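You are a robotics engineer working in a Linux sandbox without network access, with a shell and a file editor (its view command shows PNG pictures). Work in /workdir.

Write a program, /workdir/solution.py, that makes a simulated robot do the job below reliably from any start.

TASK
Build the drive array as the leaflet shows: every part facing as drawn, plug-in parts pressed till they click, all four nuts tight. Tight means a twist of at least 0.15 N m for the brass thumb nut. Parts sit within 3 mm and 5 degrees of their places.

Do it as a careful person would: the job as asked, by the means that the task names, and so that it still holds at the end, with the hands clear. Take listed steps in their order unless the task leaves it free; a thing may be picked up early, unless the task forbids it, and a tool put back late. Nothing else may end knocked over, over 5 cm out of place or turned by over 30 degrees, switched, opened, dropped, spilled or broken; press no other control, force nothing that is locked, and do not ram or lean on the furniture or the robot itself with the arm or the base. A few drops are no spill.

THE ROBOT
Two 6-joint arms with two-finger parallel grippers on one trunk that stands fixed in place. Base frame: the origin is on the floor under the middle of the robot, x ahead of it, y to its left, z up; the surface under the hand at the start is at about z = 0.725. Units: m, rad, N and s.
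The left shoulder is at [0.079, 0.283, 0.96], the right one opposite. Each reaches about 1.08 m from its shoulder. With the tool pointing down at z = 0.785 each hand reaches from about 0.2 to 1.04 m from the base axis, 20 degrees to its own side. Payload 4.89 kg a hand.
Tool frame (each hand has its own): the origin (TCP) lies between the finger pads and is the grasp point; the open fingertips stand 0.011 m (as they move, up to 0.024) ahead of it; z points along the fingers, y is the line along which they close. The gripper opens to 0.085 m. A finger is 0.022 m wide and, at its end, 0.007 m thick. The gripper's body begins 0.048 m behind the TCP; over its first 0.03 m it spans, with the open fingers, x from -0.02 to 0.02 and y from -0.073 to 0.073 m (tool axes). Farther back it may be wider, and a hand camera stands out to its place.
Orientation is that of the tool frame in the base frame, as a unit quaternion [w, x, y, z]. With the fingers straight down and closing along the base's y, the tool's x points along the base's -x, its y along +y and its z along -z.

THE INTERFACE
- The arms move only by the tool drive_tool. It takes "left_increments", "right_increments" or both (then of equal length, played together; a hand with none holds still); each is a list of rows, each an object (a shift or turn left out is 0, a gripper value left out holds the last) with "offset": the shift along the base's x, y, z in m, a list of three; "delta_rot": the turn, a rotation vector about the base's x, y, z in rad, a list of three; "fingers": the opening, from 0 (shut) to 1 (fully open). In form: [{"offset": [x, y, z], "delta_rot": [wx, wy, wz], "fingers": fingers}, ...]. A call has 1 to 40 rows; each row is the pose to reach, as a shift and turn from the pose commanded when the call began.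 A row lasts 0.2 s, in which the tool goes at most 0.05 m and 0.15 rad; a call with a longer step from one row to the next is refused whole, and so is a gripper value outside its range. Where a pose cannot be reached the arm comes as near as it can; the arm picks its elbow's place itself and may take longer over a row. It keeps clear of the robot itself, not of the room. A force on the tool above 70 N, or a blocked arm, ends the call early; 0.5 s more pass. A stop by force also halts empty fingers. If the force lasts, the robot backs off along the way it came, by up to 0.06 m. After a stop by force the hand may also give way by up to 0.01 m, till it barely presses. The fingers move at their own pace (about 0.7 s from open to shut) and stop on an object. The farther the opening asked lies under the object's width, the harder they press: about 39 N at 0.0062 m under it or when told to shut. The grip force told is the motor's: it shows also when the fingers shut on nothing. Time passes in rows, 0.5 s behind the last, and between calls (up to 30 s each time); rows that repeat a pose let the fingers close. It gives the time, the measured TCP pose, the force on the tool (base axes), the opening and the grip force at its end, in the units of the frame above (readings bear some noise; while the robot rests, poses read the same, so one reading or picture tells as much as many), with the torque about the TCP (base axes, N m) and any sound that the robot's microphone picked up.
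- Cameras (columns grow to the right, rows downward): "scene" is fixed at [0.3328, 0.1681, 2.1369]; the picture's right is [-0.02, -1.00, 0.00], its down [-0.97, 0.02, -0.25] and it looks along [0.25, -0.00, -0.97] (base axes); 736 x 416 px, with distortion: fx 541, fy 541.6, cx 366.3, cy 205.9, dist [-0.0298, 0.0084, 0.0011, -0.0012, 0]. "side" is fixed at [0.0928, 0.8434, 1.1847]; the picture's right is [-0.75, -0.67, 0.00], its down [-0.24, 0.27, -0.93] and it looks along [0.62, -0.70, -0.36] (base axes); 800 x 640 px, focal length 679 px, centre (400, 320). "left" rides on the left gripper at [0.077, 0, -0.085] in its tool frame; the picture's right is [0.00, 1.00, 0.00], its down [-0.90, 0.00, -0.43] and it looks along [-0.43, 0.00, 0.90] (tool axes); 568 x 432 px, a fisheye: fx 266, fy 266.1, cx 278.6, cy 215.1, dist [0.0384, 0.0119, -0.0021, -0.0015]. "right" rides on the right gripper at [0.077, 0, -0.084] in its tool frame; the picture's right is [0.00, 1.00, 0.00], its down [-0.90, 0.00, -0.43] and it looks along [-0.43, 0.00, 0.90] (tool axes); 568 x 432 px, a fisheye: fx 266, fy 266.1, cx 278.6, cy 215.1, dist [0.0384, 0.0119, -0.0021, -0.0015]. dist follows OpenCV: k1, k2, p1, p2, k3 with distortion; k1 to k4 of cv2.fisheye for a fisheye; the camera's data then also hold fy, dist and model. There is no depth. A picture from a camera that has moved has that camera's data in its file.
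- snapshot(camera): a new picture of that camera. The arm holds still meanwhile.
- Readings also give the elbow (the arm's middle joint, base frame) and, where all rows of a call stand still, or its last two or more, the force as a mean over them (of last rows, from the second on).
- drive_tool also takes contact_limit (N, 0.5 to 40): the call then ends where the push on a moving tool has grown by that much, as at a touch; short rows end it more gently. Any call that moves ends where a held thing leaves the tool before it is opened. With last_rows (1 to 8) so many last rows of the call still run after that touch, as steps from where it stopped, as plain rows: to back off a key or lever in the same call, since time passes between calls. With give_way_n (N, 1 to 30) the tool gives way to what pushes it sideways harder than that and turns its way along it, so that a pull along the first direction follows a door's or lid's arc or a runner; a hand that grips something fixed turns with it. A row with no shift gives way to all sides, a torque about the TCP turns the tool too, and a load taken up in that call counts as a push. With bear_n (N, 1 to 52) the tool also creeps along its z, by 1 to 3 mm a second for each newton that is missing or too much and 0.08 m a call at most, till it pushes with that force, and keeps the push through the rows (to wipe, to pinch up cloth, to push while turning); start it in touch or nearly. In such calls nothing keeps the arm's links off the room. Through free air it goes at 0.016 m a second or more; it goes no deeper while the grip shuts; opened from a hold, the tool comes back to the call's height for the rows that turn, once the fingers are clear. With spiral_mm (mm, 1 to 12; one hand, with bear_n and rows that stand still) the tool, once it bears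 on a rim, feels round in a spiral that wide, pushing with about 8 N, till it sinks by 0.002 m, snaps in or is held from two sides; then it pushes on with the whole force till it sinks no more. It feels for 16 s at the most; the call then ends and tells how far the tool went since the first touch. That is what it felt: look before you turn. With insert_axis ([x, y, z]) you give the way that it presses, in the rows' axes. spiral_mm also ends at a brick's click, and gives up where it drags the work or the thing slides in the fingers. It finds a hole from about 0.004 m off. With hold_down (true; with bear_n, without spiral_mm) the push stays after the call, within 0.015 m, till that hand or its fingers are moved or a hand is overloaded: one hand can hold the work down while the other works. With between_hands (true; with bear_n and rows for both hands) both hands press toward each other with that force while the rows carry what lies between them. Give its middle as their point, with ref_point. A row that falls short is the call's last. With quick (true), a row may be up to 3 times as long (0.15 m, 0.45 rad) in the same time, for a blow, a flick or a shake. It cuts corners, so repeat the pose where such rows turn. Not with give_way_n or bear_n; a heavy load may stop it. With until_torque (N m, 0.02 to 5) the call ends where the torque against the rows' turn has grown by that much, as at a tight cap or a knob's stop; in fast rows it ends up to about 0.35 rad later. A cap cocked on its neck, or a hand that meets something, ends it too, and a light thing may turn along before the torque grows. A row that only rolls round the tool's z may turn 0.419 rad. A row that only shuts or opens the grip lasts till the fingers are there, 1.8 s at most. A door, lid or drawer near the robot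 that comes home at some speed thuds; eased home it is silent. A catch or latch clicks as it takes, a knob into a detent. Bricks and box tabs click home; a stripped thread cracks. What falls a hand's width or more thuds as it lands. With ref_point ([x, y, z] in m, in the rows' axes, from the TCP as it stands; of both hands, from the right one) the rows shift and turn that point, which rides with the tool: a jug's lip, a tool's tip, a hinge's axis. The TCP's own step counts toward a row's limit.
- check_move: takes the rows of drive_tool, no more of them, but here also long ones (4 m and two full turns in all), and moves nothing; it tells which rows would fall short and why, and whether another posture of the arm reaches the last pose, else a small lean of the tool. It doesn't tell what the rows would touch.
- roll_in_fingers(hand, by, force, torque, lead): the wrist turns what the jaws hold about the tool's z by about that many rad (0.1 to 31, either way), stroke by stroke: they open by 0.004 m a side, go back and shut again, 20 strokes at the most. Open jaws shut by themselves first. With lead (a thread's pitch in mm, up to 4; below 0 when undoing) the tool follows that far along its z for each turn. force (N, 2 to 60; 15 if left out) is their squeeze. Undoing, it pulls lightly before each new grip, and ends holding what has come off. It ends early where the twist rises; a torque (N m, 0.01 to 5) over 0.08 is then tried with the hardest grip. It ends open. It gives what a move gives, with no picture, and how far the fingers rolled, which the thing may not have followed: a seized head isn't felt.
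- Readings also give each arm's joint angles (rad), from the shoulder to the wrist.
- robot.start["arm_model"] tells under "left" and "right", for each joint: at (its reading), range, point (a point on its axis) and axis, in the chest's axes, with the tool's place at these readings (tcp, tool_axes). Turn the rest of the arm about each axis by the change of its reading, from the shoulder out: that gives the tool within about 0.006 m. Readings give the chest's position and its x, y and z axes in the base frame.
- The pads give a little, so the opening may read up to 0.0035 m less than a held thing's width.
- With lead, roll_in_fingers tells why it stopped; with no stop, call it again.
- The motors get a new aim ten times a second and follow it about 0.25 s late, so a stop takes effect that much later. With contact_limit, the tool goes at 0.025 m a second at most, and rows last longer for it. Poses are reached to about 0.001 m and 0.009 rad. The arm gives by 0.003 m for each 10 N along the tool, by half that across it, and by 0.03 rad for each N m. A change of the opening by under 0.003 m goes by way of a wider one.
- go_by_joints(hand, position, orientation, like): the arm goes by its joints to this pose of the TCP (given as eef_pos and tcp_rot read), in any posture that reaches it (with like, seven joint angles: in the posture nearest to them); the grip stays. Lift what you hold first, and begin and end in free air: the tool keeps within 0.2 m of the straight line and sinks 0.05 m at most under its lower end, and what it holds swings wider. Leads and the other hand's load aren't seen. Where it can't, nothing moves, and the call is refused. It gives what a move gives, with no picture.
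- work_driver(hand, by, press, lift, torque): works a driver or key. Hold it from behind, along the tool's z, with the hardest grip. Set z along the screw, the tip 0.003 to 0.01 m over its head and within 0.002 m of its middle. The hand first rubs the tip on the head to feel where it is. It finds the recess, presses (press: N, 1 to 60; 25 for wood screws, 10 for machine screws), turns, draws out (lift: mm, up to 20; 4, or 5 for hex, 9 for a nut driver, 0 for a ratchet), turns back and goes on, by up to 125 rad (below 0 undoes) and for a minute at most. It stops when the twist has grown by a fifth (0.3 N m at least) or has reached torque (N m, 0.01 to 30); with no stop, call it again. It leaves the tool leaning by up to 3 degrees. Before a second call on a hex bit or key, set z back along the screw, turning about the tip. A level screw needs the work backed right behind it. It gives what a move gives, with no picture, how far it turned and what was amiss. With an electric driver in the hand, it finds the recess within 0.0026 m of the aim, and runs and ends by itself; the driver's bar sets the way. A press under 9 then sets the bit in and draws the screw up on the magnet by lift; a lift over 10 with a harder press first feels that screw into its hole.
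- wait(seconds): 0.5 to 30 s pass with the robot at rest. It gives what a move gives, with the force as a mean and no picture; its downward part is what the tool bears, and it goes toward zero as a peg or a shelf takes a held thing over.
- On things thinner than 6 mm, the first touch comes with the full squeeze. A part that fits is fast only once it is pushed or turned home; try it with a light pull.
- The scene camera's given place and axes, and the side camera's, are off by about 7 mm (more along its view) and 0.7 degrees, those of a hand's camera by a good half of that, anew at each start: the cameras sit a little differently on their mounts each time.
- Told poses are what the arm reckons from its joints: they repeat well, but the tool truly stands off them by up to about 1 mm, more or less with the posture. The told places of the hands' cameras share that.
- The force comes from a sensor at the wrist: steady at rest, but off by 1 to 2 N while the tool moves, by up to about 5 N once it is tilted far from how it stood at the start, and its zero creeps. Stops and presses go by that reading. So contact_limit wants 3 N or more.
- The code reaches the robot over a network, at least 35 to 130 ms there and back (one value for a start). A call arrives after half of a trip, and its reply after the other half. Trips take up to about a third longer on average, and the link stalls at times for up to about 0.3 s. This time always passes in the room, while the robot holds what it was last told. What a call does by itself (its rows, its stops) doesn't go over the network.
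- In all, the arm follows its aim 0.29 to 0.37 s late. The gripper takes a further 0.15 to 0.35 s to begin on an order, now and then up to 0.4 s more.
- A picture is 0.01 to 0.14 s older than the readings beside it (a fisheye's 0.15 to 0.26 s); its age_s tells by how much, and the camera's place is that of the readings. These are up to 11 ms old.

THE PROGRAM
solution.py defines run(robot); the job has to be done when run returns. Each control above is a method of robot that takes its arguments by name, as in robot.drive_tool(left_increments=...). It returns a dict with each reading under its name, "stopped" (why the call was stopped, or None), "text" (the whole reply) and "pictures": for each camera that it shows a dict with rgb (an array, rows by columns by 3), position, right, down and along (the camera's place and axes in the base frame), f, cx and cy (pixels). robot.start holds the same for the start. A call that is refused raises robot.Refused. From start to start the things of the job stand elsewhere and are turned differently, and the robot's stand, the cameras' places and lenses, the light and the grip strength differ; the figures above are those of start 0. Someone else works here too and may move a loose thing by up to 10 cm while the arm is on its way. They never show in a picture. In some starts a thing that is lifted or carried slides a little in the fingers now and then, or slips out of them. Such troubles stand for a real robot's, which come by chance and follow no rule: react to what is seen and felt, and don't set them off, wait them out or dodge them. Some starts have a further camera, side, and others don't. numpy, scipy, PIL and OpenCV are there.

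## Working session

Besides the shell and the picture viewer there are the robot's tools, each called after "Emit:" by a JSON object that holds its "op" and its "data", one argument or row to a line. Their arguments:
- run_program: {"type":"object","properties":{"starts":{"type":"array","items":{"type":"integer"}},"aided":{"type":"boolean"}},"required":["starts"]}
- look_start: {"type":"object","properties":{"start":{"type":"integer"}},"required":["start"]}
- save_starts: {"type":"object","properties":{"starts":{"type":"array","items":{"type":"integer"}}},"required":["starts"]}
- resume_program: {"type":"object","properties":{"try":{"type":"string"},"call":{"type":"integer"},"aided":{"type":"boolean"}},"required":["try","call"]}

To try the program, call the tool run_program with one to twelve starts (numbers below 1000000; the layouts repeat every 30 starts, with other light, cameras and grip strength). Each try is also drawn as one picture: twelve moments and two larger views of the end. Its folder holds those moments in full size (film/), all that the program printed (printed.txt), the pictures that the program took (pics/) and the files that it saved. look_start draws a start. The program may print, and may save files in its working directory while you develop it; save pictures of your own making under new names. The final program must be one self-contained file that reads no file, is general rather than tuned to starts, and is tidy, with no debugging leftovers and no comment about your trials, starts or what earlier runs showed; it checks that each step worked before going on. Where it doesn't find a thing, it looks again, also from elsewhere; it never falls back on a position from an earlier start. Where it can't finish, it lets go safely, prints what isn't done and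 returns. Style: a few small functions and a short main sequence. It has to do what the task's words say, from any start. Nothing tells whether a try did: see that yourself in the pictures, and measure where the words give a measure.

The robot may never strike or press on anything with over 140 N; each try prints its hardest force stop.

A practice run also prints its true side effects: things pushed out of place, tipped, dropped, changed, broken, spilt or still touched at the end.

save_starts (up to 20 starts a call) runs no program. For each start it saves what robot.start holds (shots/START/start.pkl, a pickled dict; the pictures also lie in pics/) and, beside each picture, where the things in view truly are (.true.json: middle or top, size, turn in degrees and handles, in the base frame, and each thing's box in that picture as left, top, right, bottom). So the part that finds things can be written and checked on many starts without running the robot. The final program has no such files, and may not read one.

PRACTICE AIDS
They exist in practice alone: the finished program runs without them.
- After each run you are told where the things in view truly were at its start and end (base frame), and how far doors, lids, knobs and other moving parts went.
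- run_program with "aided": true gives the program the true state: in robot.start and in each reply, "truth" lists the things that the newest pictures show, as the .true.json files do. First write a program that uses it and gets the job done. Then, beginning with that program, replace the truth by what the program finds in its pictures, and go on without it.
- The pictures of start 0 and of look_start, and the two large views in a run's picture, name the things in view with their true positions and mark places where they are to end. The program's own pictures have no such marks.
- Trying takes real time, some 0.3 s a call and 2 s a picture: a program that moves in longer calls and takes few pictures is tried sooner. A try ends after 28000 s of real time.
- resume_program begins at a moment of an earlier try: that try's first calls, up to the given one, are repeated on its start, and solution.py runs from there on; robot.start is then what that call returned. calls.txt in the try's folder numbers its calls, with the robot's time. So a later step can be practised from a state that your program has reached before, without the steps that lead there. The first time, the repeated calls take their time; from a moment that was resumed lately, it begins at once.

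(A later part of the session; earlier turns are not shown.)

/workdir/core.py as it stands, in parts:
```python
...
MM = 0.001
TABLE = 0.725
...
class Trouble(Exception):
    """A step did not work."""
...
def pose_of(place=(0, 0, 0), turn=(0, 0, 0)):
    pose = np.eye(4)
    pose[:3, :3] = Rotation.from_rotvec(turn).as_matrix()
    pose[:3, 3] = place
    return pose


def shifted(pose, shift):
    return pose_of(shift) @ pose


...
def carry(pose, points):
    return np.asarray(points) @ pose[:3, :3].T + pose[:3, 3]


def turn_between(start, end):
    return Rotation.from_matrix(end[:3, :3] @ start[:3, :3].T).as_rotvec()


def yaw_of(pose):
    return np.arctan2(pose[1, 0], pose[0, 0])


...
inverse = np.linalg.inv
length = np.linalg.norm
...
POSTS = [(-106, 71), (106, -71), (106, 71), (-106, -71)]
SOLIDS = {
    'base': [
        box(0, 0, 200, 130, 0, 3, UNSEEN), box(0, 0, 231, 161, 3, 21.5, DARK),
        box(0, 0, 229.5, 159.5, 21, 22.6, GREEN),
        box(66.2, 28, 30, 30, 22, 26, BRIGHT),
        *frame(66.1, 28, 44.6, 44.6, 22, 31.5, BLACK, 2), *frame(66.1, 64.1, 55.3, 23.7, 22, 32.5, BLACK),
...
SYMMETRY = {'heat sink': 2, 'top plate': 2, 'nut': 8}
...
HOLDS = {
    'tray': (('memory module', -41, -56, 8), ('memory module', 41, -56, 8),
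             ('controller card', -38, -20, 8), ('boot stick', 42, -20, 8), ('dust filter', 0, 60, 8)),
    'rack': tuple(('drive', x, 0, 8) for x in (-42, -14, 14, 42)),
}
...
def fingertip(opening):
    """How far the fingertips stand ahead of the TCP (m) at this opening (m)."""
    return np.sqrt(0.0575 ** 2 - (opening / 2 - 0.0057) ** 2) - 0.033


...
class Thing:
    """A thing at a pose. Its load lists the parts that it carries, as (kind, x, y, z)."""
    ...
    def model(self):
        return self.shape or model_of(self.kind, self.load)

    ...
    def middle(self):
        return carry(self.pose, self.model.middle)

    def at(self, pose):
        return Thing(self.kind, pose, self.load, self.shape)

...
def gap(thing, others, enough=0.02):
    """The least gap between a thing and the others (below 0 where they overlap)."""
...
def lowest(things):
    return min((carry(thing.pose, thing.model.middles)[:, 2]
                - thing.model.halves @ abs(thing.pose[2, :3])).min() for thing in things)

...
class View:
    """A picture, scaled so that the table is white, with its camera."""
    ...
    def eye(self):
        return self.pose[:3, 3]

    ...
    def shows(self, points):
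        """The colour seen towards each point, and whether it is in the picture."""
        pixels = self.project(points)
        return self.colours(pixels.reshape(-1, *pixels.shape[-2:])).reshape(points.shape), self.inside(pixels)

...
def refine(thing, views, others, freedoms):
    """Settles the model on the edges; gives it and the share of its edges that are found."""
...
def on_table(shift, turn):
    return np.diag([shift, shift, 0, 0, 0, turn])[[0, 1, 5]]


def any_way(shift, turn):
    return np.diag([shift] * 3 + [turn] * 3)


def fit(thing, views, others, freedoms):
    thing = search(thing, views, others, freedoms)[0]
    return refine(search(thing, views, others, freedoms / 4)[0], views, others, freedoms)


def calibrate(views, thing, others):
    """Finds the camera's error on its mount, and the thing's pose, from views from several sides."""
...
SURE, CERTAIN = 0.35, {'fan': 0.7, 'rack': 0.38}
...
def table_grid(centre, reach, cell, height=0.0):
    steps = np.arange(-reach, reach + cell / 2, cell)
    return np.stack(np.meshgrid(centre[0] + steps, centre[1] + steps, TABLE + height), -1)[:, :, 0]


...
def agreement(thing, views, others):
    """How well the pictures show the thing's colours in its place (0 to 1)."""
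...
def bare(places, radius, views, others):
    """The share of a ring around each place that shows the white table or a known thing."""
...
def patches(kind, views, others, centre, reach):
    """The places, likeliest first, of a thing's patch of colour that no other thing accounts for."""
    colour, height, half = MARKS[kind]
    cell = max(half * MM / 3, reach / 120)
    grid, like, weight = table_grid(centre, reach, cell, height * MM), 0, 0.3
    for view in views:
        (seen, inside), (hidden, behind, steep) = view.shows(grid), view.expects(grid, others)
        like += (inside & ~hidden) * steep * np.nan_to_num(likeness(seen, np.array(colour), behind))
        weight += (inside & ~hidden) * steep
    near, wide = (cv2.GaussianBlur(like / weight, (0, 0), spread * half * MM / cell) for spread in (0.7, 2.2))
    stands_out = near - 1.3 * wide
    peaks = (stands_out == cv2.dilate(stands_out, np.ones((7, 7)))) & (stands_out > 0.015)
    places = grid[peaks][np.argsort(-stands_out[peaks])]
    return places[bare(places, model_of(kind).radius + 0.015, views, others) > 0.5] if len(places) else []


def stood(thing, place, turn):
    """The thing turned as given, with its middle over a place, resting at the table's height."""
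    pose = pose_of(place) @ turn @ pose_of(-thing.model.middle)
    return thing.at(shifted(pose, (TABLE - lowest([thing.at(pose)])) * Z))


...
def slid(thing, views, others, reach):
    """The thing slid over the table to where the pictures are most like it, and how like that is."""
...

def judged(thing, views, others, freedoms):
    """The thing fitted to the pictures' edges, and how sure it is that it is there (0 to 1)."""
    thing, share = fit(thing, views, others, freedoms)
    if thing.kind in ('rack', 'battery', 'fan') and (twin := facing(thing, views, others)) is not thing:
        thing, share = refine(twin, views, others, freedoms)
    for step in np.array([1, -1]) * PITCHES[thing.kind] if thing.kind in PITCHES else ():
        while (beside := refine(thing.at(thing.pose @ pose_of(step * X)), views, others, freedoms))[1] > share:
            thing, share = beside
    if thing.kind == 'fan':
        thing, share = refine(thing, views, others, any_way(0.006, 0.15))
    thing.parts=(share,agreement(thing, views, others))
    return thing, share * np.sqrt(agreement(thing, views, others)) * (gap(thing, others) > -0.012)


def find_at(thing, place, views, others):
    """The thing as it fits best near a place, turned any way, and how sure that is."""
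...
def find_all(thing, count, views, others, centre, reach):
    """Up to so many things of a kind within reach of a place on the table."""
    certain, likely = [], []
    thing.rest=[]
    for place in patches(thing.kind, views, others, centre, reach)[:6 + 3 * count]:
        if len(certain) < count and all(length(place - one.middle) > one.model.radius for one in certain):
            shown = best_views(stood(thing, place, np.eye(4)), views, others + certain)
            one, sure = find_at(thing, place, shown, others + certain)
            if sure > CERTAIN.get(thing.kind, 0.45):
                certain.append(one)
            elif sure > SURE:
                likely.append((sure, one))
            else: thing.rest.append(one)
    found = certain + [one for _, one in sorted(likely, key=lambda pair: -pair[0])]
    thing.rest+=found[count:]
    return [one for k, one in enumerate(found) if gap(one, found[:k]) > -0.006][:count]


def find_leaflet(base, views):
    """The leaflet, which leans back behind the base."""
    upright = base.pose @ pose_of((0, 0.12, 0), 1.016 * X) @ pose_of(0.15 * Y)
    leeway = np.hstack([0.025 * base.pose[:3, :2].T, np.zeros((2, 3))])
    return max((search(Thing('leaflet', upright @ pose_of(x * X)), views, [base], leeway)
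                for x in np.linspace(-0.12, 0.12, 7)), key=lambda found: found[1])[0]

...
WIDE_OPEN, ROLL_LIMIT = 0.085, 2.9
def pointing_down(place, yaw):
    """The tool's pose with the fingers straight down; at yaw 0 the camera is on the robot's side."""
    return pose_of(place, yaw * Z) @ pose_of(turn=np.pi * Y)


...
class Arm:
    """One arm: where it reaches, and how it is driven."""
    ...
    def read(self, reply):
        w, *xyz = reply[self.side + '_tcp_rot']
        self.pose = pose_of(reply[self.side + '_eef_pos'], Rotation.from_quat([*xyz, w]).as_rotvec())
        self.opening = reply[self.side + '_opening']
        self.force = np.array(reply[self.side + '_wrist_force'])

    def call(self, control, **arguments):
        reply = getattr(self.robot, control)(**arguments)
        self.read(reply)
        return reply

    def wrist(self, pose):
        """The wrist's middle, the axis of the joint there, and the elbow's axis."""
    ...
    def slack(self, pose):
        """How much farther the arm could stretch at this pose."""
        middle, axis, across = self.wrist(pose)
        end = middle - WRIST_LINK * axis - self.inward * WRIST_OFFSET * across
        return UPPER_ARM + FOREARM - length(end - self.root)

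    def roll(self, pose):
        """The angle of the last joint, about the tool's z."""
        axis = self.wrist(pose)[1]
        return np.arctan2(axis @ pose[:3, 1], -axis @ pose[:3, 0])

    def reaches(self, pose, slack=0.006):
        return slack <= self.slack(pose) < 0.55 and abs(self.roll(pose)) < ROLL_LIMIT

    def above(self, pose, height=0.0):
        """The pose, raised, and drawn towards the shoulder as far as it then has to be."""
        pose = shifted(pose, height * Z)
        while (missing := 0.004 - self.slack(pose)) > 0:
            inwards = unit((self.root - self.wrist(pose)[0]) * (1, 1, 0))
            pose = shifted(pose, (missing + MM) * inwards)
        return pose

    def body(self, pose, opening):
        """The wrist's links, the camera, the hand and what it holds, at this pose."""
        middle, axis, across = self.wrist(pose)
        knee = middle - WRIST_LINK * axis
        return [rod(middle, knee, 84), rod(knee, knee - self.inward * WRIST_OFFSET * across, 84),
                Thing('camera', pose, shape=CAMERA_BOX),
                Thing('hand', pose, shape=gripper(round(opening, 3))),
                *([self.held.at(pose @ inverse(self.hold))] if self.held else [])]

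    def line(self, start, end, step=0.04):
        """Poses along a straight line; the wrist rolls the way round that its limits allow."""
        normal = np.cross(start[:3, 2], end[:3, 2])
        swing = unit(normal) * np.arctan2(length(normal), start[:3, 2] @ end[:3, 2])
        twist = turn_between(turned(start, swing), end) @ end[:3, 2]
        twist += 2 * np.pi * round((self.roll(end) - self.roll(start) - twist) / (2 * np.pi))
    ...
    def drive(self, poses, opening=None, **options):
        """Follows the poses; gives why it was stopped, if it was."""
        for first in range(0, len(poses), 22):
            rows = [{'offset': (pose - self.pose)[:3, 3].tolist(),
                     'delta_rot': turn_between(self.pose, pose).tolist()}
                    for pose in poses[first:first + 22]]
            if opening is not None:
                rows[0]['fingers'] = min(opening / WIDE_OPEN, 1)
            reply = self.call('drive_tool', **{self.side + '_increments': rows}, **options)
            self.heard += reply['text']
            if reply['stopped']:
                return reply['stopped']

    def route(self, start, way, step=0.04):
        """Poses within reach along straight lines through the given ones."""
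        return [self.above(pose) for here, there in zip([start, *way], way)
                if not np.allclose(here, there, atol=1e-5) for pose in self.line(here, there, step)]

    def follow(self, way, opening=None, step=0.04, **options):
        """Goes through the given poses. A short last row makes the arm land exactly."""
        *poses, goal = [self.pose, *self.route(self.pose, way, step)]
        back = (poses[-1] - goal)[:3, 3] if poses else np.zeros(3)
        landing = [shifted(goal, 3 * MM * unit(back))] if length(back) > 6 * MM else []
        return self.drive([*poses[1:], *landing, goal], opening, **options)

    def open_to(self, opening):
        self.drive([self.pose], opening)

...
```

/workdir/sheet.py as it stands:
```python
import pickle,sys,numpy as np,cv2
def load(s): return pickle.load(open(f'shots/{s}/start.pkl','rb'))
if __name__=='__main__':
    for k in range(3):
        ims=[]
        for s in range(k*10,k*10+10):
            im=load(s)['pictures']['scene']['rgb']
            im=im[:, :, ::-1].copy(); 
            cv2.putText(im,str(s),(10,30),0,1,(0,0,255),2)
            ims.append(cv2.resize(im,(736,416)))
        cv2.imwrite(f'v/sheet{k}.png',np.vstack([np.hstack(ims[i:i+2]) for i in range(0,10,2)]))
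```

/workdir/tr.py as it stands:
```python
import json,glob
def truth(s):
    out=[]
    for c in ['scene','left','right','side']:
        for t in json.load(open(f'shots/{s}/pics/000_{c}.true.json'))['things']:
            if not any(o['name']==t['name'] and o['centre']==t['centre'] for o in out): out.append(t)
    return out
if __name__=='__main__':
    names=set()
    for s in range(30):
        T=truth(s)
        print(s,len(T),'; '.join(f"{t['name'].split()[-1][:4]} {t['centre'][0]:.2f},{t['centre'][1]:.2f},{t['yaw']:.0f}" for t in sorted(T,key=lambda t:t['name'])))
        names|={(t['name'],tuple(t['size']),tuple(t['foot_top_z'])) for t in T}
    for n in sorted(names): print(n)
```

```bash
cd /workdir && python - <<'EOF'
import re
p='src/c_xfind.py'; s=open(p).read()
s=s.replace("views, others) > 0.5] if len(places)","views, others) > 0.3] if len(places)")
s=s.replace("    thing.parts=(share,agreement(thing, views, others))\n","    thing.parts=(share,agreement(thing, views, others))  # DBG\n")
s=s.replace("    thing.rest=[]\n","    thing.rest=[]  # DBG\n").replace("else: thing.rest.append(one)\n","else: thing.rest.append(one)  # DBG\n").replace("    thing.rest+=found[count:]\n","    thing.rest+=found[count:]  # DBG\n")
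s=s.replace('''def judged(thing''','''def finned(sink, views):
    """The heat sink, turned so that its fins run along its y."""
    top, lead = carry(sink.pose, table_grid((0, 0), 0.015, MM, sink.model.size[2] - TABLE)), 0.0
    for view in views:
        seen, inside = view.shows(top)
        along_x, along_y = (np.diff(seen.sum(-1).mean(axis)).std() for axis in (0, 1))
        lead += (along_x - along_y) * inside.all()
    return sink if lead >= 0 else sink.at(sink.pose @ pose_of(turn=np.pi / 2 * Z))


def judged(thing''')
s=s.replace('''    if thing.kind == 'fan':
        thing, share = refine(thing, views, others, any_way(0.006, 0.15))
''','''    if thing.kind == 'fan':
        thing, share = refine(thing, views, others, any_way(0.006, 0.15))
    if thing.kind == 'heat sink':
        thing = finned(thing, views)
''')
open(p,'w').write(s)

p='src/d_arm.py'; s=open(p).read()
s=s.replace("""        self.force = np.array(reply[self.side + '_wrist_force'])
""","""        self.force = np.array(reply[self.side + '_wrist_force'])  # DBG
""")
s=s.replace("""        self.read(reply)
        return reply
""","""        self.read(reply)
        self.heard += reply['text']
        return reply
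""").replace("""            self.heard += reply['text']
            if reply['stopped']""","""            if reply['stopped']""")
s=s.replace("""                *([self.held.at(pose @ inverse(self.hold))] if self.held else [])]
""","""                *([self.held.at(pose @ inverse(self.hold))] if self.held else [])]

    @property
    def part(self):
        \"\"\"The held part, where it is now.\"\"\"
        return self.held.at(self.pose @ inverse(self.hold))
""")
open(p,'w').write(s)
EOF
cat > src/f_plan.py <<'EOF'

# ---------------------------------------------------------------- planning

# The leaflet's steps in their order: each part, and where its underside ends up in the kit (mm).
SEATS = [('battery', 66.1, 64.1, 24), ('memory module', 64, -5.2, 25.5), ('memory module', 64, -26.2, 25.5),
         ('heat sink', 66.1, 28, 26.3), ('boot stick', 64, -69.6, 24), ('controller card', 64, -47.3, 26),
         ('fan', -65, 50, 24), ('fan', 3, 50, 24), ('dust filter', -38.2, -66.1, 24),
         *[('drive', x, -12, 28) for x in (-82, -54, -26, 2)], ('top plate', 0, 0, 136),
         *[('nut', x, y, 139) for x, y in POSTS]]

# How a thing may be gripped: the turn of the fingers (degrees from closing along its y), the
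# width there, the height of the fingertips, the places along it, and how far aside (mm).
GRIPS = {
    'battery': [(0, 18, 11, (0, -8, 8), 0)],
    'memory module': [(0, 4, 21, (0, -10, 10), 0)],
    'heat sink': [(90, 40, 12, (0, -6, 6), 0), (0, 40, 12, (0, -6, 6), 0)],
    'boot stick': [(0, 8, 27, (0,), 0), (90, 17, 27, (0,), 0)],
    'controller card': [(0, 1.6, 42, (20,), 0)],
    'fan': [(0, 15, 44, (0, -10, 10), 0), (90, 60, 42, (0,), 0)],
    'dust filter': [(0, 6, 41, (0, -18, 18, -30, 30), 0)],
    'drive': [(90, 9.5, 78, (0,), 0)],
    'top plate': [(0, 14, 14, (0,), 0)],
    'nut': [(turn, 22, 4, (0,), 0) for turn in range(0, 180, 30)],
    'base': [(0, 9, 52, (-12, -40), -46.3)],
    'tray': [(90, 31, 12, (22,), 0), (0, 21, 12, (71, -71), 22), (0, 11, 11, (42,), -20)],
}
TILTS = (0, 0.2, -0.2, 0.4, -0.4, 0.6, -0.6, 0.8, -0.8, 1.0, -1.0)

# How far what is too heavy to lift may be slid over the table, and the parts that may be set aside for it.
SLIDES = {'base': 0.13, 'tray': 0.045}
SMALL = ('battery', 'heat sink', 'nut', 'fan')

Grip = collections.namedtuple('Grip', 'pose width tilt cost')
Plan = collections.namedtuple('Plan', 'thing slot arm grip opening goal release cost')


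@functools.cache
def grips_of(kind):
    """The tool's poses in a thing's frame, the plainest first; it tilts about the line of closing."""
    grips = []
    for turn, width, height, places, aside in GRIPS.get(kind, ()):
        for along, tilt, flip in itertools.product(places, TILTS, (0, np.pi)):
            tips = pointing_down(np.array([along, aside, height]) * MM, flip)
            pose = tips @ pose_of(turn=tilt * Y) @ pose_of(-fingertip(width * MM) * Z)
            cost = abs(tilt) + abs(along - places[0]) / 80 + width / 200
            grips.append(Grip(pose_of(turn=np.radians(turn) * Z) @ pose, width * MM, tilt, cost))
    return sorted(grips, key=lambda grip: grip.cost)


def twins(thing):
    """The poses in which a part lies just as it does."""
    count = SYMMETRY.get(thing.kind, 1)
    return [thing.pose @ pose_of(turn=2 * np.pi * k / count * Z) for k in range(count)]


def upright(thing):
    return thing.pose[2, 2] > np.cos(0.07)


def apart_from(things, thing, slot):
    """The things, without a thing or without the part in one of its slots."""
    rest = [Thing(thing.kind, thing.pose, tuple(one for one in thing.load if one != slot))] if slot else []
    return [other for other in things if other is not thing] + rest


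def room_for(arm, part, grip, obstacles):
    """How wide the fingers can open around a grip, and their clearance; None if it won't do."""
    pose = part.pose @ grip.pose
    if pose[2, 2] > -0.5 or abs(pose[2, 1]) > 0.2:
        return None
    if not (arm.reaches(pose) and arm.reaches(shifted(pose, 0.025 * Z))):
        return None
    if part.kind in SLIDES:
        obstacles = [*obstacles, part]
    else:
        drawn_in = [arm.above(pose, up) for up in np.arange(0.03, 0.16, 0.02)
                    if arm.slack(shifted(pose, up * Z)) < 0.004]
        if any(gap(part.at(one @ inverse(grip.pose)), obstacles) < 0.004 for one in drawn_in):
            return None
    for spare, wanted in ((0.018, 0.005), (0.012, 0.002), (0.007, 0.001)):
        opening = min(grip.width + spare, WIDE_OPEN)
        clearance = min(gap(piece, obstacles) for up in (0, 0.02, 0.045, 0.08)
                        for piece in arm.body(arm.above(pose, up), opening)[:4])
        if clearance > wanted:
            return opening, clearance


def plan_move(arms, things, thing, slot, goals, steepest=1.0):
    """The best way to bring a part to one of the goals in one grip, or None. The first arm is preferred."""
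    part, obstacles, best = thing.part(slot), apart_from(things, thing, slot), None
    for grip, (rank, arm) in itertools.product(grips_of(part.kind), enumerate(arms)):
        cost = grip.cost + 0.25 * rank
        if abs(grip.tilt) > steepest or best and cost >= best.cost:
            continue
        start = room_for(arm, part, grip, obstacles)
        for goal in goals if start else ():
            if end := room_for(arm, part.at(goal), grip, obstacles):
                tight = 60 * max(0.005 - min(start[1], end[1]), 0)
                total = cost + tight + 0.02 * abs(arm.roll(goal @ grip.pose))
                if not best or total < best.cost:
                    best = Plan(thing, slot, arm, grip, start[0], goal, end[0], total)
    return best


def plan_fitting(arms, things, thing, slot, seated):
    """A way from a part's place straight into its seat. Nuts are turned, so their grip is upright."""
    if upright(thing):
        return plan_move(arms, things, thing, slot, twins(seated), 0 if seated.kind == 'nut' else 1)


def plan_aside(arms, things, thing, spots, seated=None):
    """A way to stand a loose part on a free spot; given a seat, so that it can go there next."""
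    others = apart_from(things, thing, None)
    merits = [gap(stood(thing, spot, np.eye(4)), others, 0.07) - 0.03 * length(spot - thing.middle)
              + 0.3 * min(0.1, *[arm.slack(pointing_down(spot, 0)) for arm in arms]) for spot in spots]
    for spot in spots[np.argsort(merits)[::-1][:12]]:
        stands = [stood(thing, spot, pose_of(turn=turn * Z)) for turn in np.arange(8) * np.pi / 4]
        stands = [one for one in stands if gap(one, others) > 0.015]
        if seated:
            onward = [plan_fitting(arms, others, one, None, seated) for one in stands]
            least = min((plan.cost for plan in onward if plan), default=0)
            stands = [plan.thing for plan in onward if plan and plan.cost < least + 0.35]
        if plan := plan_move(arms, things, thing, None, [one.pose for one in stands]):
            return plan


def in_the_way(thing, shift, others):
    """What a thing would run into if it were slid."""
    sweep = [thing.at(shifted(thing.pose, share * shift)) for share in (0.25, 0.5, 0.75, 1)]
    return sweep, [other for other in others if other.kind != 'room' and min(gap(one, [other]) for one in sweep)
                   < min(0.008, gap(thing, [other]) - MM / 2)]


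def plan_slide(arms, things, thing, slid_so_far, serves):
    """The least sliding after which a thing serves, with the loose parts that have to go first."""
    others, limit = apart_from(things, thing, None), SLIDES.get(thing.kind, 0)
    shifts = table_grid((0, 0), limit, limit / 8 + 1e-9, -TABLE).reshape(-1, 3) @ thing.pose[:3, :3].T
    best, least = None, np.inf
    for shift in sorted(shifts[length(shifts + slid_so_far, axis=1) <= limit], key=length):
        there = thing.at(shifted(thing.pose, shift))
        if length(shift) < least and serves(there):
            sweep, blockers = in_the_way(thing, shift, others)
            cost = length(shift) + sum(0.02 if one.kind in SMALL else np.inf for one in blockers)
            rest = [other for other in others if other not in blockers]
            if cost < least and (plan := plan_move(arms, rest, thing, None, [there.pose])):
                best, least = (plan, sweep, blockers), cost
    return best
EOF
cat > src/g_bench.py <<'EOF'

# ---------------------------------------------------------------- the bench

CARRY_HEIGHT = TABLE + 0.175
LOOSE = ('tray', 'rack', 'top plate', 'heat sink', 'battery', *['fan'] * 2, *['nut'] * 4)

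# Where the hand stands to look, in a thing's axes: x, y, z (m), and its turn (degrees).
AROUND_BASE = [(-.06, -.06, .19, 0), (-.07, 0, .19, 90), (0, .02, .19, 180), (.07, 0, .19, -90),
               (.06, -.06, .19, 0), (.16, -.1, .25, 0), (-.12, -.12, .25, 0)]
ALONG_TABLE = [[(-.36, -.06, .25, 0), (-.12, -.12, .25, 0), (.16, -.1, .25, 0), (.34, -.02, .25, 0)],
               [(.42, .04, .22, -70), (.2, -.12, .22, -70), (-.1, .04, .22, 180), (-.4, -.1, .22, 70)]]
AROUND = [(0, -.1, .19, 0), (.06, 0, .19, 90), (0, .1, .19, 180)]


class Bench:
    """What is known of the things on the table, and the arms; the first is the one at work."""

    def __init__(self, robot):
        self.robot, self.arms = robot, [Arm(robot, 'left'), Arm(robot, 'right')]
        self.base = Thing('base', np.eye(4))
        self.things, self.missing = [], [Thing(kind, np.eye(4), HOLDS.get(kind, ())) for kind in LOOSE]
        self.spots = None  # places on the table top
        self.slid = collections.defaultdict(float)

    @property
    def arm(self):
        return self.arms[0]

    @property
    def tall(self):
        return [thing for thing in self.things if thing.kind in ('leaflet', 'room')]

    def others(self, thing):
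        return apart_from(self.things, thing, None)

    def use(self, arm):
        if arm is not self.arm:
            self.park()
            self.arms.reverse()

    def park(self):
        self.travel(pointing_down((0.33, -0.5 * self.arm.inward, 1.05), 0))

    def raised(self, pose):
        """The pose, so high that the hand and what it holds pass over everything."""
        return self.arm.above(pose, max(CARRY_HEIGHT - lowest(self.arm.body(pose, self.arm.opening)), 0))

    def clear(self, poses):
        return all(gap(piece, self.tall) > 0.005 for pose in poses for piece in self.arm.body(pose, WIDE_OPEN))

    def go(self, way, opening=None, **options):
        if stopped := self.arm.follow(way, opening, **options):
            raise Trouble(f'the {self.arm.side} arm was stopped: {stopped}')

    def travel(self, goal, opening=None):
        """Goes up, across and down to a pose, by a way that keeps clear of the leaflet."""
        arm, way = self.arm, [goal]
        if length((goal - arm.pose)[:2, 3]) > 0.015 or length(turn_between(arm.pose, goal)) > 0.15:
            start, end = self.raised(arm.pose), self.raised(goal)
            for back in (0, 0.06, 0.12, 0.2):
                inwards = -back * self.base.pose[:3, 1]
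                way = [start, shifted(start, inwards), shifted(end, inwards), end, goal]
                if self.clear(arm.route(start, way[1:4])):
                    break
        self.go(way, opening)

    def look_from(self, thing, places):
        """Pictures from places around a thing, as near to them as the arm can safely come."""
        arm, views = self.arm, []
        around = pose_of((*thing.middle[:2], TABLE), yaw_of(thing.pose) * Z)
        for *place, turn in places:
            pose = self.raised(around @ pointing_down(place, np.radians(90 + turn)))
            pose = pose @ pose_of(turn=(np.clip(arm.roll(pose), -ROLL_LIMIT, ROLL_LIMIT) - arm.roll(pose)) * Z)
            while not self.clear([pose]):
                pose = arm.above(shifted(pose, -0.02 * self.base.pose[:3, 1]))
            self.travel(pose, None if arm.held else WIDE_OPEN)
            views.append(arm.view())
        return views


# ---------------------------------------------------------------- keeping track of things

def find_base(bench):
    """Parks both arms and finds the base from above, or else with the hands' cameras."""
    bench.use(bench.arms[1])
    bench.park()
    views = [View(bench.robot.snapshot(camera='scene')['pictures']['scene'])]
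    for arm in [*bench.arms, None]:
        if found := find_all(bench.base, 1, views, [], (0.7, 0), 0.9):
            bench.base.pose = found[0].pose
            bench.things = [bench.base, find_leaflet(bench.base, views), Thing('room', bench.base.pose)]
            return
        if arm:
            bench.use(arm)
            bench.travel(pointing_down((0.6, -0.2 * arm.inward, 1.1), 0))
            views = [arm.view()]
    raise Trouble('the base is not found')


def calibrate_arm(bench):
    """Looks at the base from all sides to learn how the hand's camera sits; gives the pictures."""
    base = bench.base
    for _ in range(3):
        views = bench.look_from(base, AROUND_BASE[:1])
        seen, sure = find_at(base, base.middle, views, [])
        note('first look at base', seen, sure)  # DBG
        if sure > SURE:
            base.pose = seen.pose
        views += bench.look_from(base, AROUND_BASE[1:])
        try:
            bench.arm.mount, seen = calibrate(views, base, [])
        except Trouble:
            base.pose = next(iter(find_all(base, 1, views, [], base.middle, 0.3)), base).pose
        else:
            base.pose = seen.pose
            note('calibrated', seen, txt(bench.arm.mount))  # DBG
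            return views
    raise Trouble('the base is not seen well enough')


def take_stock(bench, views, centre, reach):
    """Looks for the missing things in the pictures."""
    for _, alike in itertools.groupby(list(bench.missing), key=lambda thing: thing.kind):
        alike = list(alike)
        for thing, seen in zip(alike, find_all(alike[0], len(alike), views, bench.things, centre, reach)):
            thing.pose = seen.pose
            bench.missing.remove(thing)
            bench.things.append(thing)
            note('found', seen)  # DBG


def survey(bench):
    """Finds the base, calibrates each arm that reaches it, and finds the other things."""
    find_base(bench)
    base = bench.base
    near = [arm for arm in bench.arms if length(arm.root - base.middle) < 1.12]
    for arm in sorted(near, key=lambda arm: -length(arm.root - base.middle)):
        bench.use(arm)
        views = calibrate_arm(bench)
    bench.arms = [arm for arm in bench.arms if arm in near]
    bench.things = [base, find_leaflet(base, views[-2:]), Thing('room', base.pose)]
    views += bench.look_from(base, [ALONG_TABLE[0][0], ALONG_TABLE[0][-1]])
    take_stock(bench, views, base.middle, 0.6)
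    if bench.missing:
        views += bench.look_from(base, ALONG_TABLE[1])
        take_stock(bench, views, base.middle, 0.6)
    spots = carry(base.pose, table_grid((0, -0.2), 0.4, 0.025, -TABLE).reshape(-1, 3))
    bench.spots = spots[bare(spots, 0.04, views, bench.things) > 0.95]


def seek(bench, thing):
    """Looks for a missing thing around where it last was, and then all along the table."""
    views = []
    if thing.pose[:3, 3].any():
        views = bench.look_from(thing, AROUND)
        take_stock(bench, views, thing.middle, 0.18)
    for places in ALONG_TABLE:
        if thing in bench.missing:
            views += bench.look_from(bench.base, places)
            take_stock(bench, views, bench.base.middle, 0.6)
    if thing in bench.missing:
        raise Trouble(f'the {thing.kind} is not found')


def locate(bench, thing, views, leeway):
    """Corrects a thing's pose from pictures; seeks it anew if it is not there."""
    freedoms = on_table(leeway, min(leeway / thing.model.radius, 0.3))[:2 if thing.kind == 'nut' else 3]
    seen, sure = judged(thing, views, bench.others(thing), freedoms)
    note('locate', seen, round(sure, 2), 'by', txt(inverse(thing.pose) @ seen.pose))  # DBG
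    if sure < 0.25:
        bench.things.remove(thing)
        bench.missing.insert(0, thing)
        bench.travel(bench.raised(bench.arm.pose))
        seek(bench, thing)
        raise Trouble(f'the {thing.kind} had been moved')
    thing.pose = seen.pose
EOF
cat > src/h_steps.py <<'EOF'

# ---------------------------------------------------------------- handling

# How far above its seat a part first meets the kit (mm), and the parts that click home.
MOUTHS = {'battery': 9, 'memory module': 17, 'heat sink': 6, 'boot stick': 12, 'controller card': 25,
          'fan': 28, 'dust filter': 28, 'drive': 39, 'top plate': 13, 'nut': 10}
CLICKING = ('memory module', 'heat sink', 'boot stick', 'controller card', 'drive')


def grasp(bench, plan):
    """Looks at a part twice on the way down to it, and closes the fingers on it."""
    arm, thing, grip = plan.arm, plan.thing, plan.grip
    bench.use(arm)
    views = bench.look_from(thing, AROUND[::2]) if thing.kind == 'fan' else []
    bench.travel(bench.raised(thing.part(plan.slot).pose @ grip.pose), plan.opening)
    for leeway, height in ((0.012, 0.04), (0.004, 0)):
        planned = thing.pose
        views.append(arm.view())
        locate(bench, thing, views, leeway)
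        part = thing.part(plan.slot)
        if length(turn_between(planned, thing.pose)) > 0.4 or not room_for(
                arm, part, grip, apart_from(bench.things, thing, plan.slot)):
            raise Trouble(f'the {part.kind} needs another grip')
        if height:
            bench.go([arm.above(part.pose @ grip.pose, height)])
    bench.go([part.pose @ grip.pose], step=0.005, contact_limit=6)
    arm.open_to(0)
    say(arm, 'shut')  # DBG
    if abs(arm.opening - grip.width) > min(0.003, grip.width / 2):
        arm.open_to(plan.opening)
        raise Trouble(f'the fingers missed the {part.kind}')


def pick_up(bench, plan):
    """Takes a part into the hand. Closing centres it between the fingers; the rest of the miss stays."""
    grasp(bench, plan)
    arm, part = plan.arm, plan.thing.part(plan.slot)
    miss = inverse(part.pose @ plan.grip.pose) @ arm.pose
    arm.hold = plan.grip.pose @ pose_of(miss[:3, 3] * (1, 0, 1), turn_between(np.eye(4), miss) * Y)
    arm.held = part
    if plan.slot:
        plan.thing.load = tuple(slot for slot in plan.thing.load if slot != plan.slot)
    else:
        bench.things.remove(part)
    bench.go([shifted(arm.pose, 0.025 * Z)], step=0.008)


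def let_go(bench, opening):
    """Opens the fingers and rises clear."""
    bench.arm.open_to(opening)
    bench.arm.held = None
    bench.go([shifted(bench.arm.pose, 0.02 * Z), bench.raised(bench.arm.pose)], step=0.02)


def set_down(bench, goal, opening):
    """Stands the held part on the table."""
    arm, part = bench.arm, bench.arm.held
    bench.travel(shifted(goal @ arm.hold, 0.025 * Z))
    arm.follow([shifted(goal @ arm.hold, -0.008 * Z)], step=0.003, contact_limit=4)
    say(arm, 'set down', goal)  # DBG
    if arm.part.pose[2, 3] > goal[2, 3] + 0.012:
        raise Trouble(f'there is no room to set the {part.kind} down')
    part.pose = goal
    bench.things.append(part)
    let_go(bench, opening)


def put_aside(bench, plan):
    pick_up(bench, plan)
    set_down(bench, plan.goal, plan.release)


def slide(bench, thing, serves):
    """Slides the base or the tray over the table till it serves; False if there is no way to."""
    found = plan_slide(bench.arms, bench.things, thing, bench.slid[thing], serves)
    if not found:
        return False
    plan, sweep, blockers = found
    shift = (plan.goal - thing.pose)[:3, 3]
    note('slide', thing, shift, blockers and [b.kind for b in blockers])  # DBG
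    for blocker in blockers:
        if not (aside := plan_aside(bench.arms, bench.things + sweep, blocker, bench.spots)):
            return False
        put_aside(bench, aside)
    grasp(bench, plan)
    start = bench.arm.pose
    bench.arm.follow([shifted(start, shift)], step=0.008)
    say(bench.arm, 'slid')  # DBG
    shift = (bench.arm.pose - start)[:3, 3] * (1, 1, 0)
    thing.pose = shifted(thing.pose, shift)
    bench.slid[thing] += shift
    let_go(bench, plan.release)
    locate(bench, thing, [bench.arm.view()], 0.012)
    return True


# ---------------------------------------------------------------- building

def posts_in_reach(bench, base, spare):
    return all(max(arm.slack(pointing_down(base.part(seat).pose[:3, 3] + 0.05 * Z, 0))
                   for arm in bench.arms) > spare for seat in SEATS[-len(POSTS):])


def sources(things, kind):
    """Where parts of a kind are that are not yet fitted: each a thing and its slot, or none."""
    return [(thing, slot) for thing in things if thing.kind != 'base'
            for slot in (None, *thing.load) if thing.part(slot).kind == kind]


def plan_seat(bench, seat):
    """A way to bring a part straight into a seat; where there is none, it makes one."""
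    for _ in range(4):
        seated, found = bench.base.part(seat), sources(bench.things, seat[0])
        if not found:
            seek(bench, sources(bench.missing, seat[0])[0][0])
            continue
        plans = [plan for source in found if (plan := plan_fitting(bench.arms, bench.things, *source, seated))]
        if plans:
            return min(plans, key=lambda plan: plan.cost)
        for thing, slot in found:
            if slot and slide(bench, thing, lambda there: (plan := plan_fitting(
                    bench.arms, bench.others(thing), there, slot, seated)) and plan.cost < 1.3):
                break
            if not slot and (plan := plan_aside(bench.arms, bench.things, thing, bench.spots, seated)):
                note('relay', thing, txt(plan.goal))  # DBG
                put_aside(bench, plan)
                break
    raise Trouble(f'the {seat[0]} cannot be brought to its seat')


def hover(bench, place):
    """Brings the held part to just over its place in the base, looking at the base on the way."""
    arm, base, views = bench.arm, bench.base, []
    bench.travel(bench.raised(base.pose @ place @ arm.hold))
    for leeway, height in ((0.008, 8), (0.003, 3)):
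        if arm.held.kind != 'top plate':
            views.append(arm.view())
            locate(bench, base, views, leeway)
            in_hand(bench, views[-1])  # DBG
        over = shifted(base.pose @ place @ arm.hold, (MOUTHS[arm.held.kind] + height) * MM * Z)
        bench.go([over], step=0.02)


def depth_left(arm, goal):
    return (arm.part.pose - goal)[2, 3]


def press_home(arm, goal):
    """Lowers the held part into its seat, feels for the way in where it meets a rim, and presses."""
    kind, arm.heard = arm.held.kind, ''
    say(arm, 'over', goal)  # DBG
    arm.follow([shifted(goal @ arm.hold, -0.004 * Z)], step=0.003, contact_limit=4)
    say(arm, 'touch', goal)  # DBG
    if kind == 'nut' and depth_left(arm, goal) < 0.0072:
        return
    if 'snap' not in arm.heard:
        arm.drive([arm.pose] * 3, bear_n=8 if kind == 'nut' else 25, spiral_mm=3, insert_axis=[0, 0, -1])
        say(arm, 'spiral', goal)  # DBG


def screw_down(arm, goal):
    """Turns the held nut till it is tight."""
    for _ in range(4):
        text = arm.call('roll_in_fingers', hand=arm.side, by=31, torque=0.25, lead=1.0)['text']
        say(arm, 'rolled', goal)  # DBG
        if 'torque asked for' in text or 'shut on nothing' in text:
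            break


def fit_part(bench, seat):
    """Fetches a part and fits it into its seat."""
    base = bench.base
    if not posts_in_reach(bench, base, 0.004):
        slide(bench, base, lambda there: posts_in_reach(bench, there, 0.008))
    plan = plan_seat(bench, seat)
    arm, place = plan.arm, inverse(base.pose) @ plan.goal
    note('=====', seat, arm.side, 'tilt', plan.grip.tilt, 'width', plan.grip.width, plan.opening, plan.release, round(plan.cost, 2))  # DBG
    if seat[0] == 'top plate':
        bench.use(arm)
        locate(bench, base, bench.look_from(base, AROUND_BASE[:5:4]), 0.008)
    pick_up(bench, plan)
    hover(bench, place)
    press_home(arm, base.pose @ place)
    if seat[0] == 'nut':
        screw_down(arm, base.pose @ place)
    let_go(bench, max(plan.release, arm.opening))
    seated(bench, seat)  # DBG
    base.load += (seat,)
EOF
cat > src/z_main.py <<'EOF'


def run(robot):
    bench = Bench(robot)
    survey(bench)
    for seat in SEATS:
        for _ in range(4):
            try:
                fit_part(bench, seat)
                break
            except Trouble as trouble:
                print('Trouble:', trouble)
                if bench.arm.held:
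                    return
                bench.travel(bench.raised(bench.arm.pose))
    bench.park()
EOF
cat > dbg.py <<'EOF'


import pickle, time, re, traceback
LOG, SPY = {}, []
def txt(p): return f"{np.round(p[:3,3]*1000,1)}{np.round(Rotation.from_matrix(p[:3,:3]).as_euler('ZYX',degrees=True),1)}".replace('  ',' ')
class Spy:
    def __init__(s,r): s.r=r; s.start=r.start; s.Refused=r.Refused; s.n=0; s.last=None; s.bench=None; s.truth=None
    def __getattr__(s,k):
        def f(**a):
            s.n+=1; r=getattr(s.r,k)(**a)
            if k=='snapshot':
                b=s.bench; arm=b.arm; s.truth=r.get('truth')
                LOG[s.n]=dict({k:v for k,v in r['pictures'][a['camera']].items() if k!='rgb'},camera=a['camera'],mount=arm.mount,tool=arm.pose,opening=arm.opening,held=arm.held and (arm.held.kind,arm.hold),things=[(t.kind,t.pose,t.load) for t in b.things],truth=r.get('truth'))
            else:
                s.last=r
                if (r['stopped'] and 'as much as was asked' not in r['stopped']) or 'thud' in r['text'] or 'crack' in r['text']: print(f'  !!#{s.n}',k,extra(r))
            return r
        return f
def extra(r):
    e=' | '.join(l for l in r['text'].split('\n') if not l.startswith(('left','right','chest','time_s')))
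    return re.sub(r"stopped in row (\d+) \(\w+ hand\): the force on the tool changed by as much as was asked; the commanded pose now lies on the row's line, as far along as the tool got",r'CONTACT\1',e)
def note(*a):
    def f(x):
        if isinstance(x,Thing): return f"{x.kind} {txt(x.pose)} "+','.join(f'{100*v:.0f}' for v in getattr(x,'parts',()))
        return str(np.round(x,4)) if isinstance(x,np.ndarray) else str(x)
    print(f'#{SPY[0].n if SPY else 0}',*map(f,a))
def say(arm,label,goal=None):
    if not SPY: return
    r=SPY[0].last
    note(' ',label,'rel '+txt(inverse(goal)@arm.part.pose) if goal is not None else txt(arm.pose),'F',arm.force,'open',round(arm.opening*1000,1),'grip',r[arm.side+'_grasp_force'],extra(r))
NAMES={'backup battery':'battery','copper heat sink':'heat sink','cooling fan':'fan','array drive':'drive','brass thumb nut':'nut'}
def true_of(part):
    c=[t for t in SPY[0].truth or [] if NAMES.get(t['name'],t['name'])==part.kind]
    if c:
        t=min(c,key=lambda t:length(np.array(t['centre'])-part.middle))
        return f"true {np.round((np.array(t['centre'])-part.middle)@part.pose[:3,:3]*1000,1)} {(t['yaw']-np.degrees(yaw_of(part.pose))+90)%180-90:.0f} size {np.round(np.array(t['size'])*1000)}"
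    return ''
def in_hand(bench,view):
    if not SPY: return
    arm=bench.arm; part=arm.part; R=arm.pose[:3,:3]; hands=view.hands; view.hands=hands[:1]
    fr=np.array([[*(.004*R[:,0]),0,0,0],[*(.004*R[:,2]),0,0,0],[0,0,0,*(.06*R[:,1])]])
    seen,share=fit(part,[view],bench.things,fr); view.hands=hands
    note('   in hand',txt(inverse(part.pose)@seen.pose),round(share,2),true_of(part))
def seated(bench,seat):
    if not SPY: return
    v=bench.arm.view(); part=bench.base.part(seat)
    seen,share=refine(part,[v],bench.things,any_way(.003,.03))
    note('   seated',txt(inverse(part.pose)@seen.pose),round(share,2),round(agreement(part,[v],bench.things),2),true_of(part))
_run,_Bench=run,Bench
def Bench(robot):
    robot.bench=_Bench(robot); return robot.bench
def run(robot):
    SPY.append(Spy(robot)); t=time.process_time()
    try: _run(SPY[0])
    except Exception: traceback.print_exc(); print(traceback.format_exc())
    finally: pickle.dump(LOG,open('log.pkl','wb')); print('cpu',time.process_time()-t)
EOF
cat > build.sh <<'EOF'
#!/bin/bash
# build.sh: with logging;  build.sh final: without
cd /workdir; cat src/*.py dbg.py > core.py
if [ "$1" = final ]; then cat src/*.py | grep -v '# DBG$' > solution.py; else cp core.py solution.py; fi
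EOF
./build.sh; cat lf.py | head -12; grep -n "def load" -A3 sheet.py; python -c "
from tr import truth
for s in (0,2,12,22,28): print([ (t['name'],t['centre'],t['yaw'],t['size'],t['foot_top_z']) for t in truth(s) if 'fan' in t['name']])
print(truth(0)[0])"
```

```text
from ortho import *
from show import *
import json
B={0:(.814,.148),1:(.828,.104),2:(.817,.026),3:(.826,.161),4:(.714,-.507),5:(.932,.088),6:(.875,.082),7:(.833,.154),8:(.817,.192),9:(.821,.047),10:(.831,.106),11:(.825,.202),12:(.815,.156),13:(.809,.102),14:(.815,.142),15:(.806,.243),16:(.882,.046),17:(.806,.154),18:(.815,.147),19:(.883,.053),20:(.818,.21),21:(.822,.147),22:(.803,.045),23:(.812,.195),24:(.811,.254),25:(.829,.15),26:(.808,.149),27:(.816,.161),28:(.916,.104),29:(.828,.029)}
if __name__=='__main__':
  ims=[]
  for s in range(30):
    p=load(s)['pictures']['scene']; a=np.radians(-45 if s==4 else 0); R=np.array([[np.cos(a),-np.sin(a),0],[np.sin(a),np.cos(a),0],[0,0,1]])
    u,v=np.meshgrid(np.arange(.3,-.3,-.002),np.arange(.33,-.03,-.002))
    X=(np.array([.11,0,0])+u[...,None]*[0,1,0]+v[...,None]*np.array([.527,0,.85]))@R.T+[*B[s],.73]
    uv=project(p,X).astype(np.float32); im=cv2.remap(p['rgb'],uv[...,0],uv[...,1],cv2.INTER_CUBIC)[...,::-1].copy()
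    cv2.rectangle(im,(45,15),(255,165),(0,0,255)); cv2.putText(im,str(s),(5,20),0,.6,(0,0,255),2); ims.append(im)
2:def load(s): return pickle.load(open(f'shots/{s}/start.pkl','rb'))
3-if __name__=='__main__':
4-    for k in range(3):
5-        ims=[]
[('cooling fan', [0.64, -0.174, 0.755], -168.0, [0.06, 0.015, 0.06], [0.725, 0.785]), ('cooling fan', [0.996, -0.143, 0.755], 102.0, [0.06, 0.015, 0.06], [0.725, 0.785])]
[('cooling fan', [0.722, -0.236, 0.747], -95.0, [0.06, 0.015, 0.06], [0.725, 0.769]), ('cooling fan', [1.007, -0.213, 0.755], -97.0, [0.06, 0.015, 0.06], [0.725, 0.785])]
[('cooling fan', [0.866, -0.112, 0.763], -102.0, [0.06, 0.015, 0.06], [0.733, 0.793]), ('cooling fan', [0.734, -0.006, 0.755], 176.0, [0.06, 0.015, 0.06], [0.725, 0.785])]
[('cooling fan', [0.97, -0.285, 0.755], -146.0, [0.06, 0.015, 0.06], [0.725, 0.785]), ('cooling fan', [0.853, -0.308, 0.76], -102.0, [0.06, 0.015, 0.06], [0.725, 0.794])]
[('cooling fan', [0.929, -0.224, 0.763], -10.0, [0.06, 0.015, 0.06], [0.733, 0.793]), ('cooling fan', [1.084, -0.207, 0.755], 94.0, [0.06, 0.015, 0.06], [0.725, 0.785])]
{'name': 'cooling fan', 'centre': [0.64, -0.174, 0.755], 'size': [0.06, 0.015, 0.06], 'yaw': -168.0, 'tilt': 0, 'foot_top_z': [0.725, 0.785], 'box': [487, 210, 503, 238]}
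```

```bash
cd /workdir && export OMP_NUM_THREADS=1 OPENBLAS_NUM_THREADS=1 && cat > pl.py <<'EOF'
import core,sys,time,pickle
from core import *
from tr import truth
B={0:(.814,.148),1:(.828,.104),2:(.817,.026),3:(.826,.161),4:(.714,-.507),5:(.932,.088),6:(.875,.082),7:(.833,.154),8:(.817,.192),9:(.821,.047),10:(.831,.106),11:(.825,.202),12:(.815,.156),13:(.809,.102),14:(.815,.142),15:(.806,.243),16:(.882,.046),17:(.806,.154),18:(.815,.147),19:(.883,.053),20:(.818,.21),21:(.822,.147),22:(.803,.045),23:(.812,.195),24:(.811,.254),25:(.829,.15),26:(.808,.149),27:(.816,.161),28:(.916,.104),29:(.828,.029)}
def P(x,y,yaw,z=TABLE): return pose_of((x,y,z),(0,0,np.radians(yaw)))
class R: pass
def world(s):
    r=R(); r.start=pickle.load(open(f'shots/{s}/start.pkl','rb')); b=core._Bench(r); base=b.base
    x,y=B[s]
    if s!=4: x=round((x-.815)/.05)*.05+.815; y=round(y/.05)*.05
    base.pose=P(x,y,-135 if s==4 else -90); b.things=[base,Thing('room',base.pose),Thing('leaflet',base.pose@pose_of((0,.11,0),1.016*X)@pose_of(.15*Y))]; parts=[]
    for t in truth(s):
        kind=NAMES.get(t['name'],t['name'])
        if kind not in SOLIDS: continue
        p=P(*t['centre'][:2],t['yaw'],t['foot_top_z'][0])
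        if kind=='fan' and t['tilt']>3:
            p=pose_of(t['centre'],np.radians(t['yaw'])*Z)@pose_of(turn=np.radians(t['tilt'])*(X*(-1) if t['tilt']>30 else Y))@pose_of(-.03*Z)
        if not any(q.kind==kind and length(q.pose[:3,3]-p[:3,3])<.005 for q in parts): parts.append(Thing(kind,p))
    for kind in HOLDS:
        if kind=='tray':
            q=next(p for p in parts if p.kind in('dust filter','boot stick')); sl=next(x for x in HOLDS[kind] if x[0]==q.kind); p=q.pose@pose_of(-np.array(sl[1:])*MM)
        else:
            d=[p for p in parts if p.kind=='drive']; p=d[0].pose.copy(); p[:3,3]=np.mean([q.pose[:3,3] for q in d],0)-.008*Z
        b.things.append(Thing(kind,p,HOLDS[kind]))
    b.things+=[p for p in parts if p.kind in LOOSE]; b.missing=[]
    b.arms=[a for a in b.arms if length(a.root-base.middle)<1.12]
    g=table_grid((0,-.2),.4,.025,-TABLE).reshape(-1,3); b.spots=carry(base.pose,g[g[:,1]>-.2])
    return b
out=[]
def take(b,plan):
    b.arms.sort(key=lambda a:a is not plan.arm)
    if plan.slot: plan.thing.load=tuple(s for s in plan.thing.load if s!=plan.slot)
    else: b.things.remove(plan.thing)
def aside(b,plan):
    b.arms.sort(key=lambda a:a is not plan.arm); plan.thing.pose=plan.goal; out.append(f'[{plan.thing.kind[:3]}{plan.arm.side[0].upper()}{plan.cost:.1f}]')
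core.put_aside=aside; core.note=lambda *a:None
def slide(bench, thing, serves):
    found = plan_slide(bench.arms, bench.things, thing, bench.slid[thing], serves)
    if not found: out.append('**noslide'+thing.kind); return False
    plan, sweep, blockers = found
    for blocker in blockers:
        if not (a := plan_aside(bench.arms, bench.things + sweep, blocker, bench.spots)): out.append('**noaside'); return False
        aside(bench, a)
    sh=(plan.goal-thing.pose)[:3,3]; bench.slid[thing]+=sh; out.append(f'<{thing.kind}{np.rint(sh@thing.pose[:3,:2]*1000)}{plan.arm.side[0].upper()}{plan.cost:.1f}>'); thing.pose=plan.goal; return True
core.slide=slide
if __name__=='__main__':
  for s in map(int,sys.argv[1:]):
    b=world(s); out.clear(); t0=time.time()
    if not posts_in_reach(b,b.base,.004): slide(b,b.base,lambda t:posts_in_reach(b,t,.008))
    for seat in SEATS:
        if not sources(b.things,seat[0]): out.append('-')
        else:
            try: q=plan_seat(b,seat); take(b,q); out.append(f'{seat[0][:2]}{q.arm.side[0].upper()}{q.cost:.1f}')
            except Trouble: out.append(f'**{seat[0][:6]}**')
        b.base.load+=(seat,)
    print(s,f'{time.time()-t0:.0f}s',' '.join(out),flush=True)
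EOF
(timeout 560 python pl.py $(seq 0 2 29) > /tmp/a.txt 2>&1 &) ; timeout 560 python pl.py $(seq 1 2 29) > /tmp/b.txt 2>&1; sleep 5; cat /tmp/a.txt /tmp/b.txt | sort -n
```

```text
0 100s <base[  0. -16.]L0.1> baL0.2 meL0.0 <tray[-22.   0.]R0.4> meL0.8 heL0.3 boL0.3 coL0.3 faL0.3 **fan** duR0.5 drL0.4 drL0.2 drL0.2 drL0.2 toL0.1 nuL0.1 nuL0.1 - -
```

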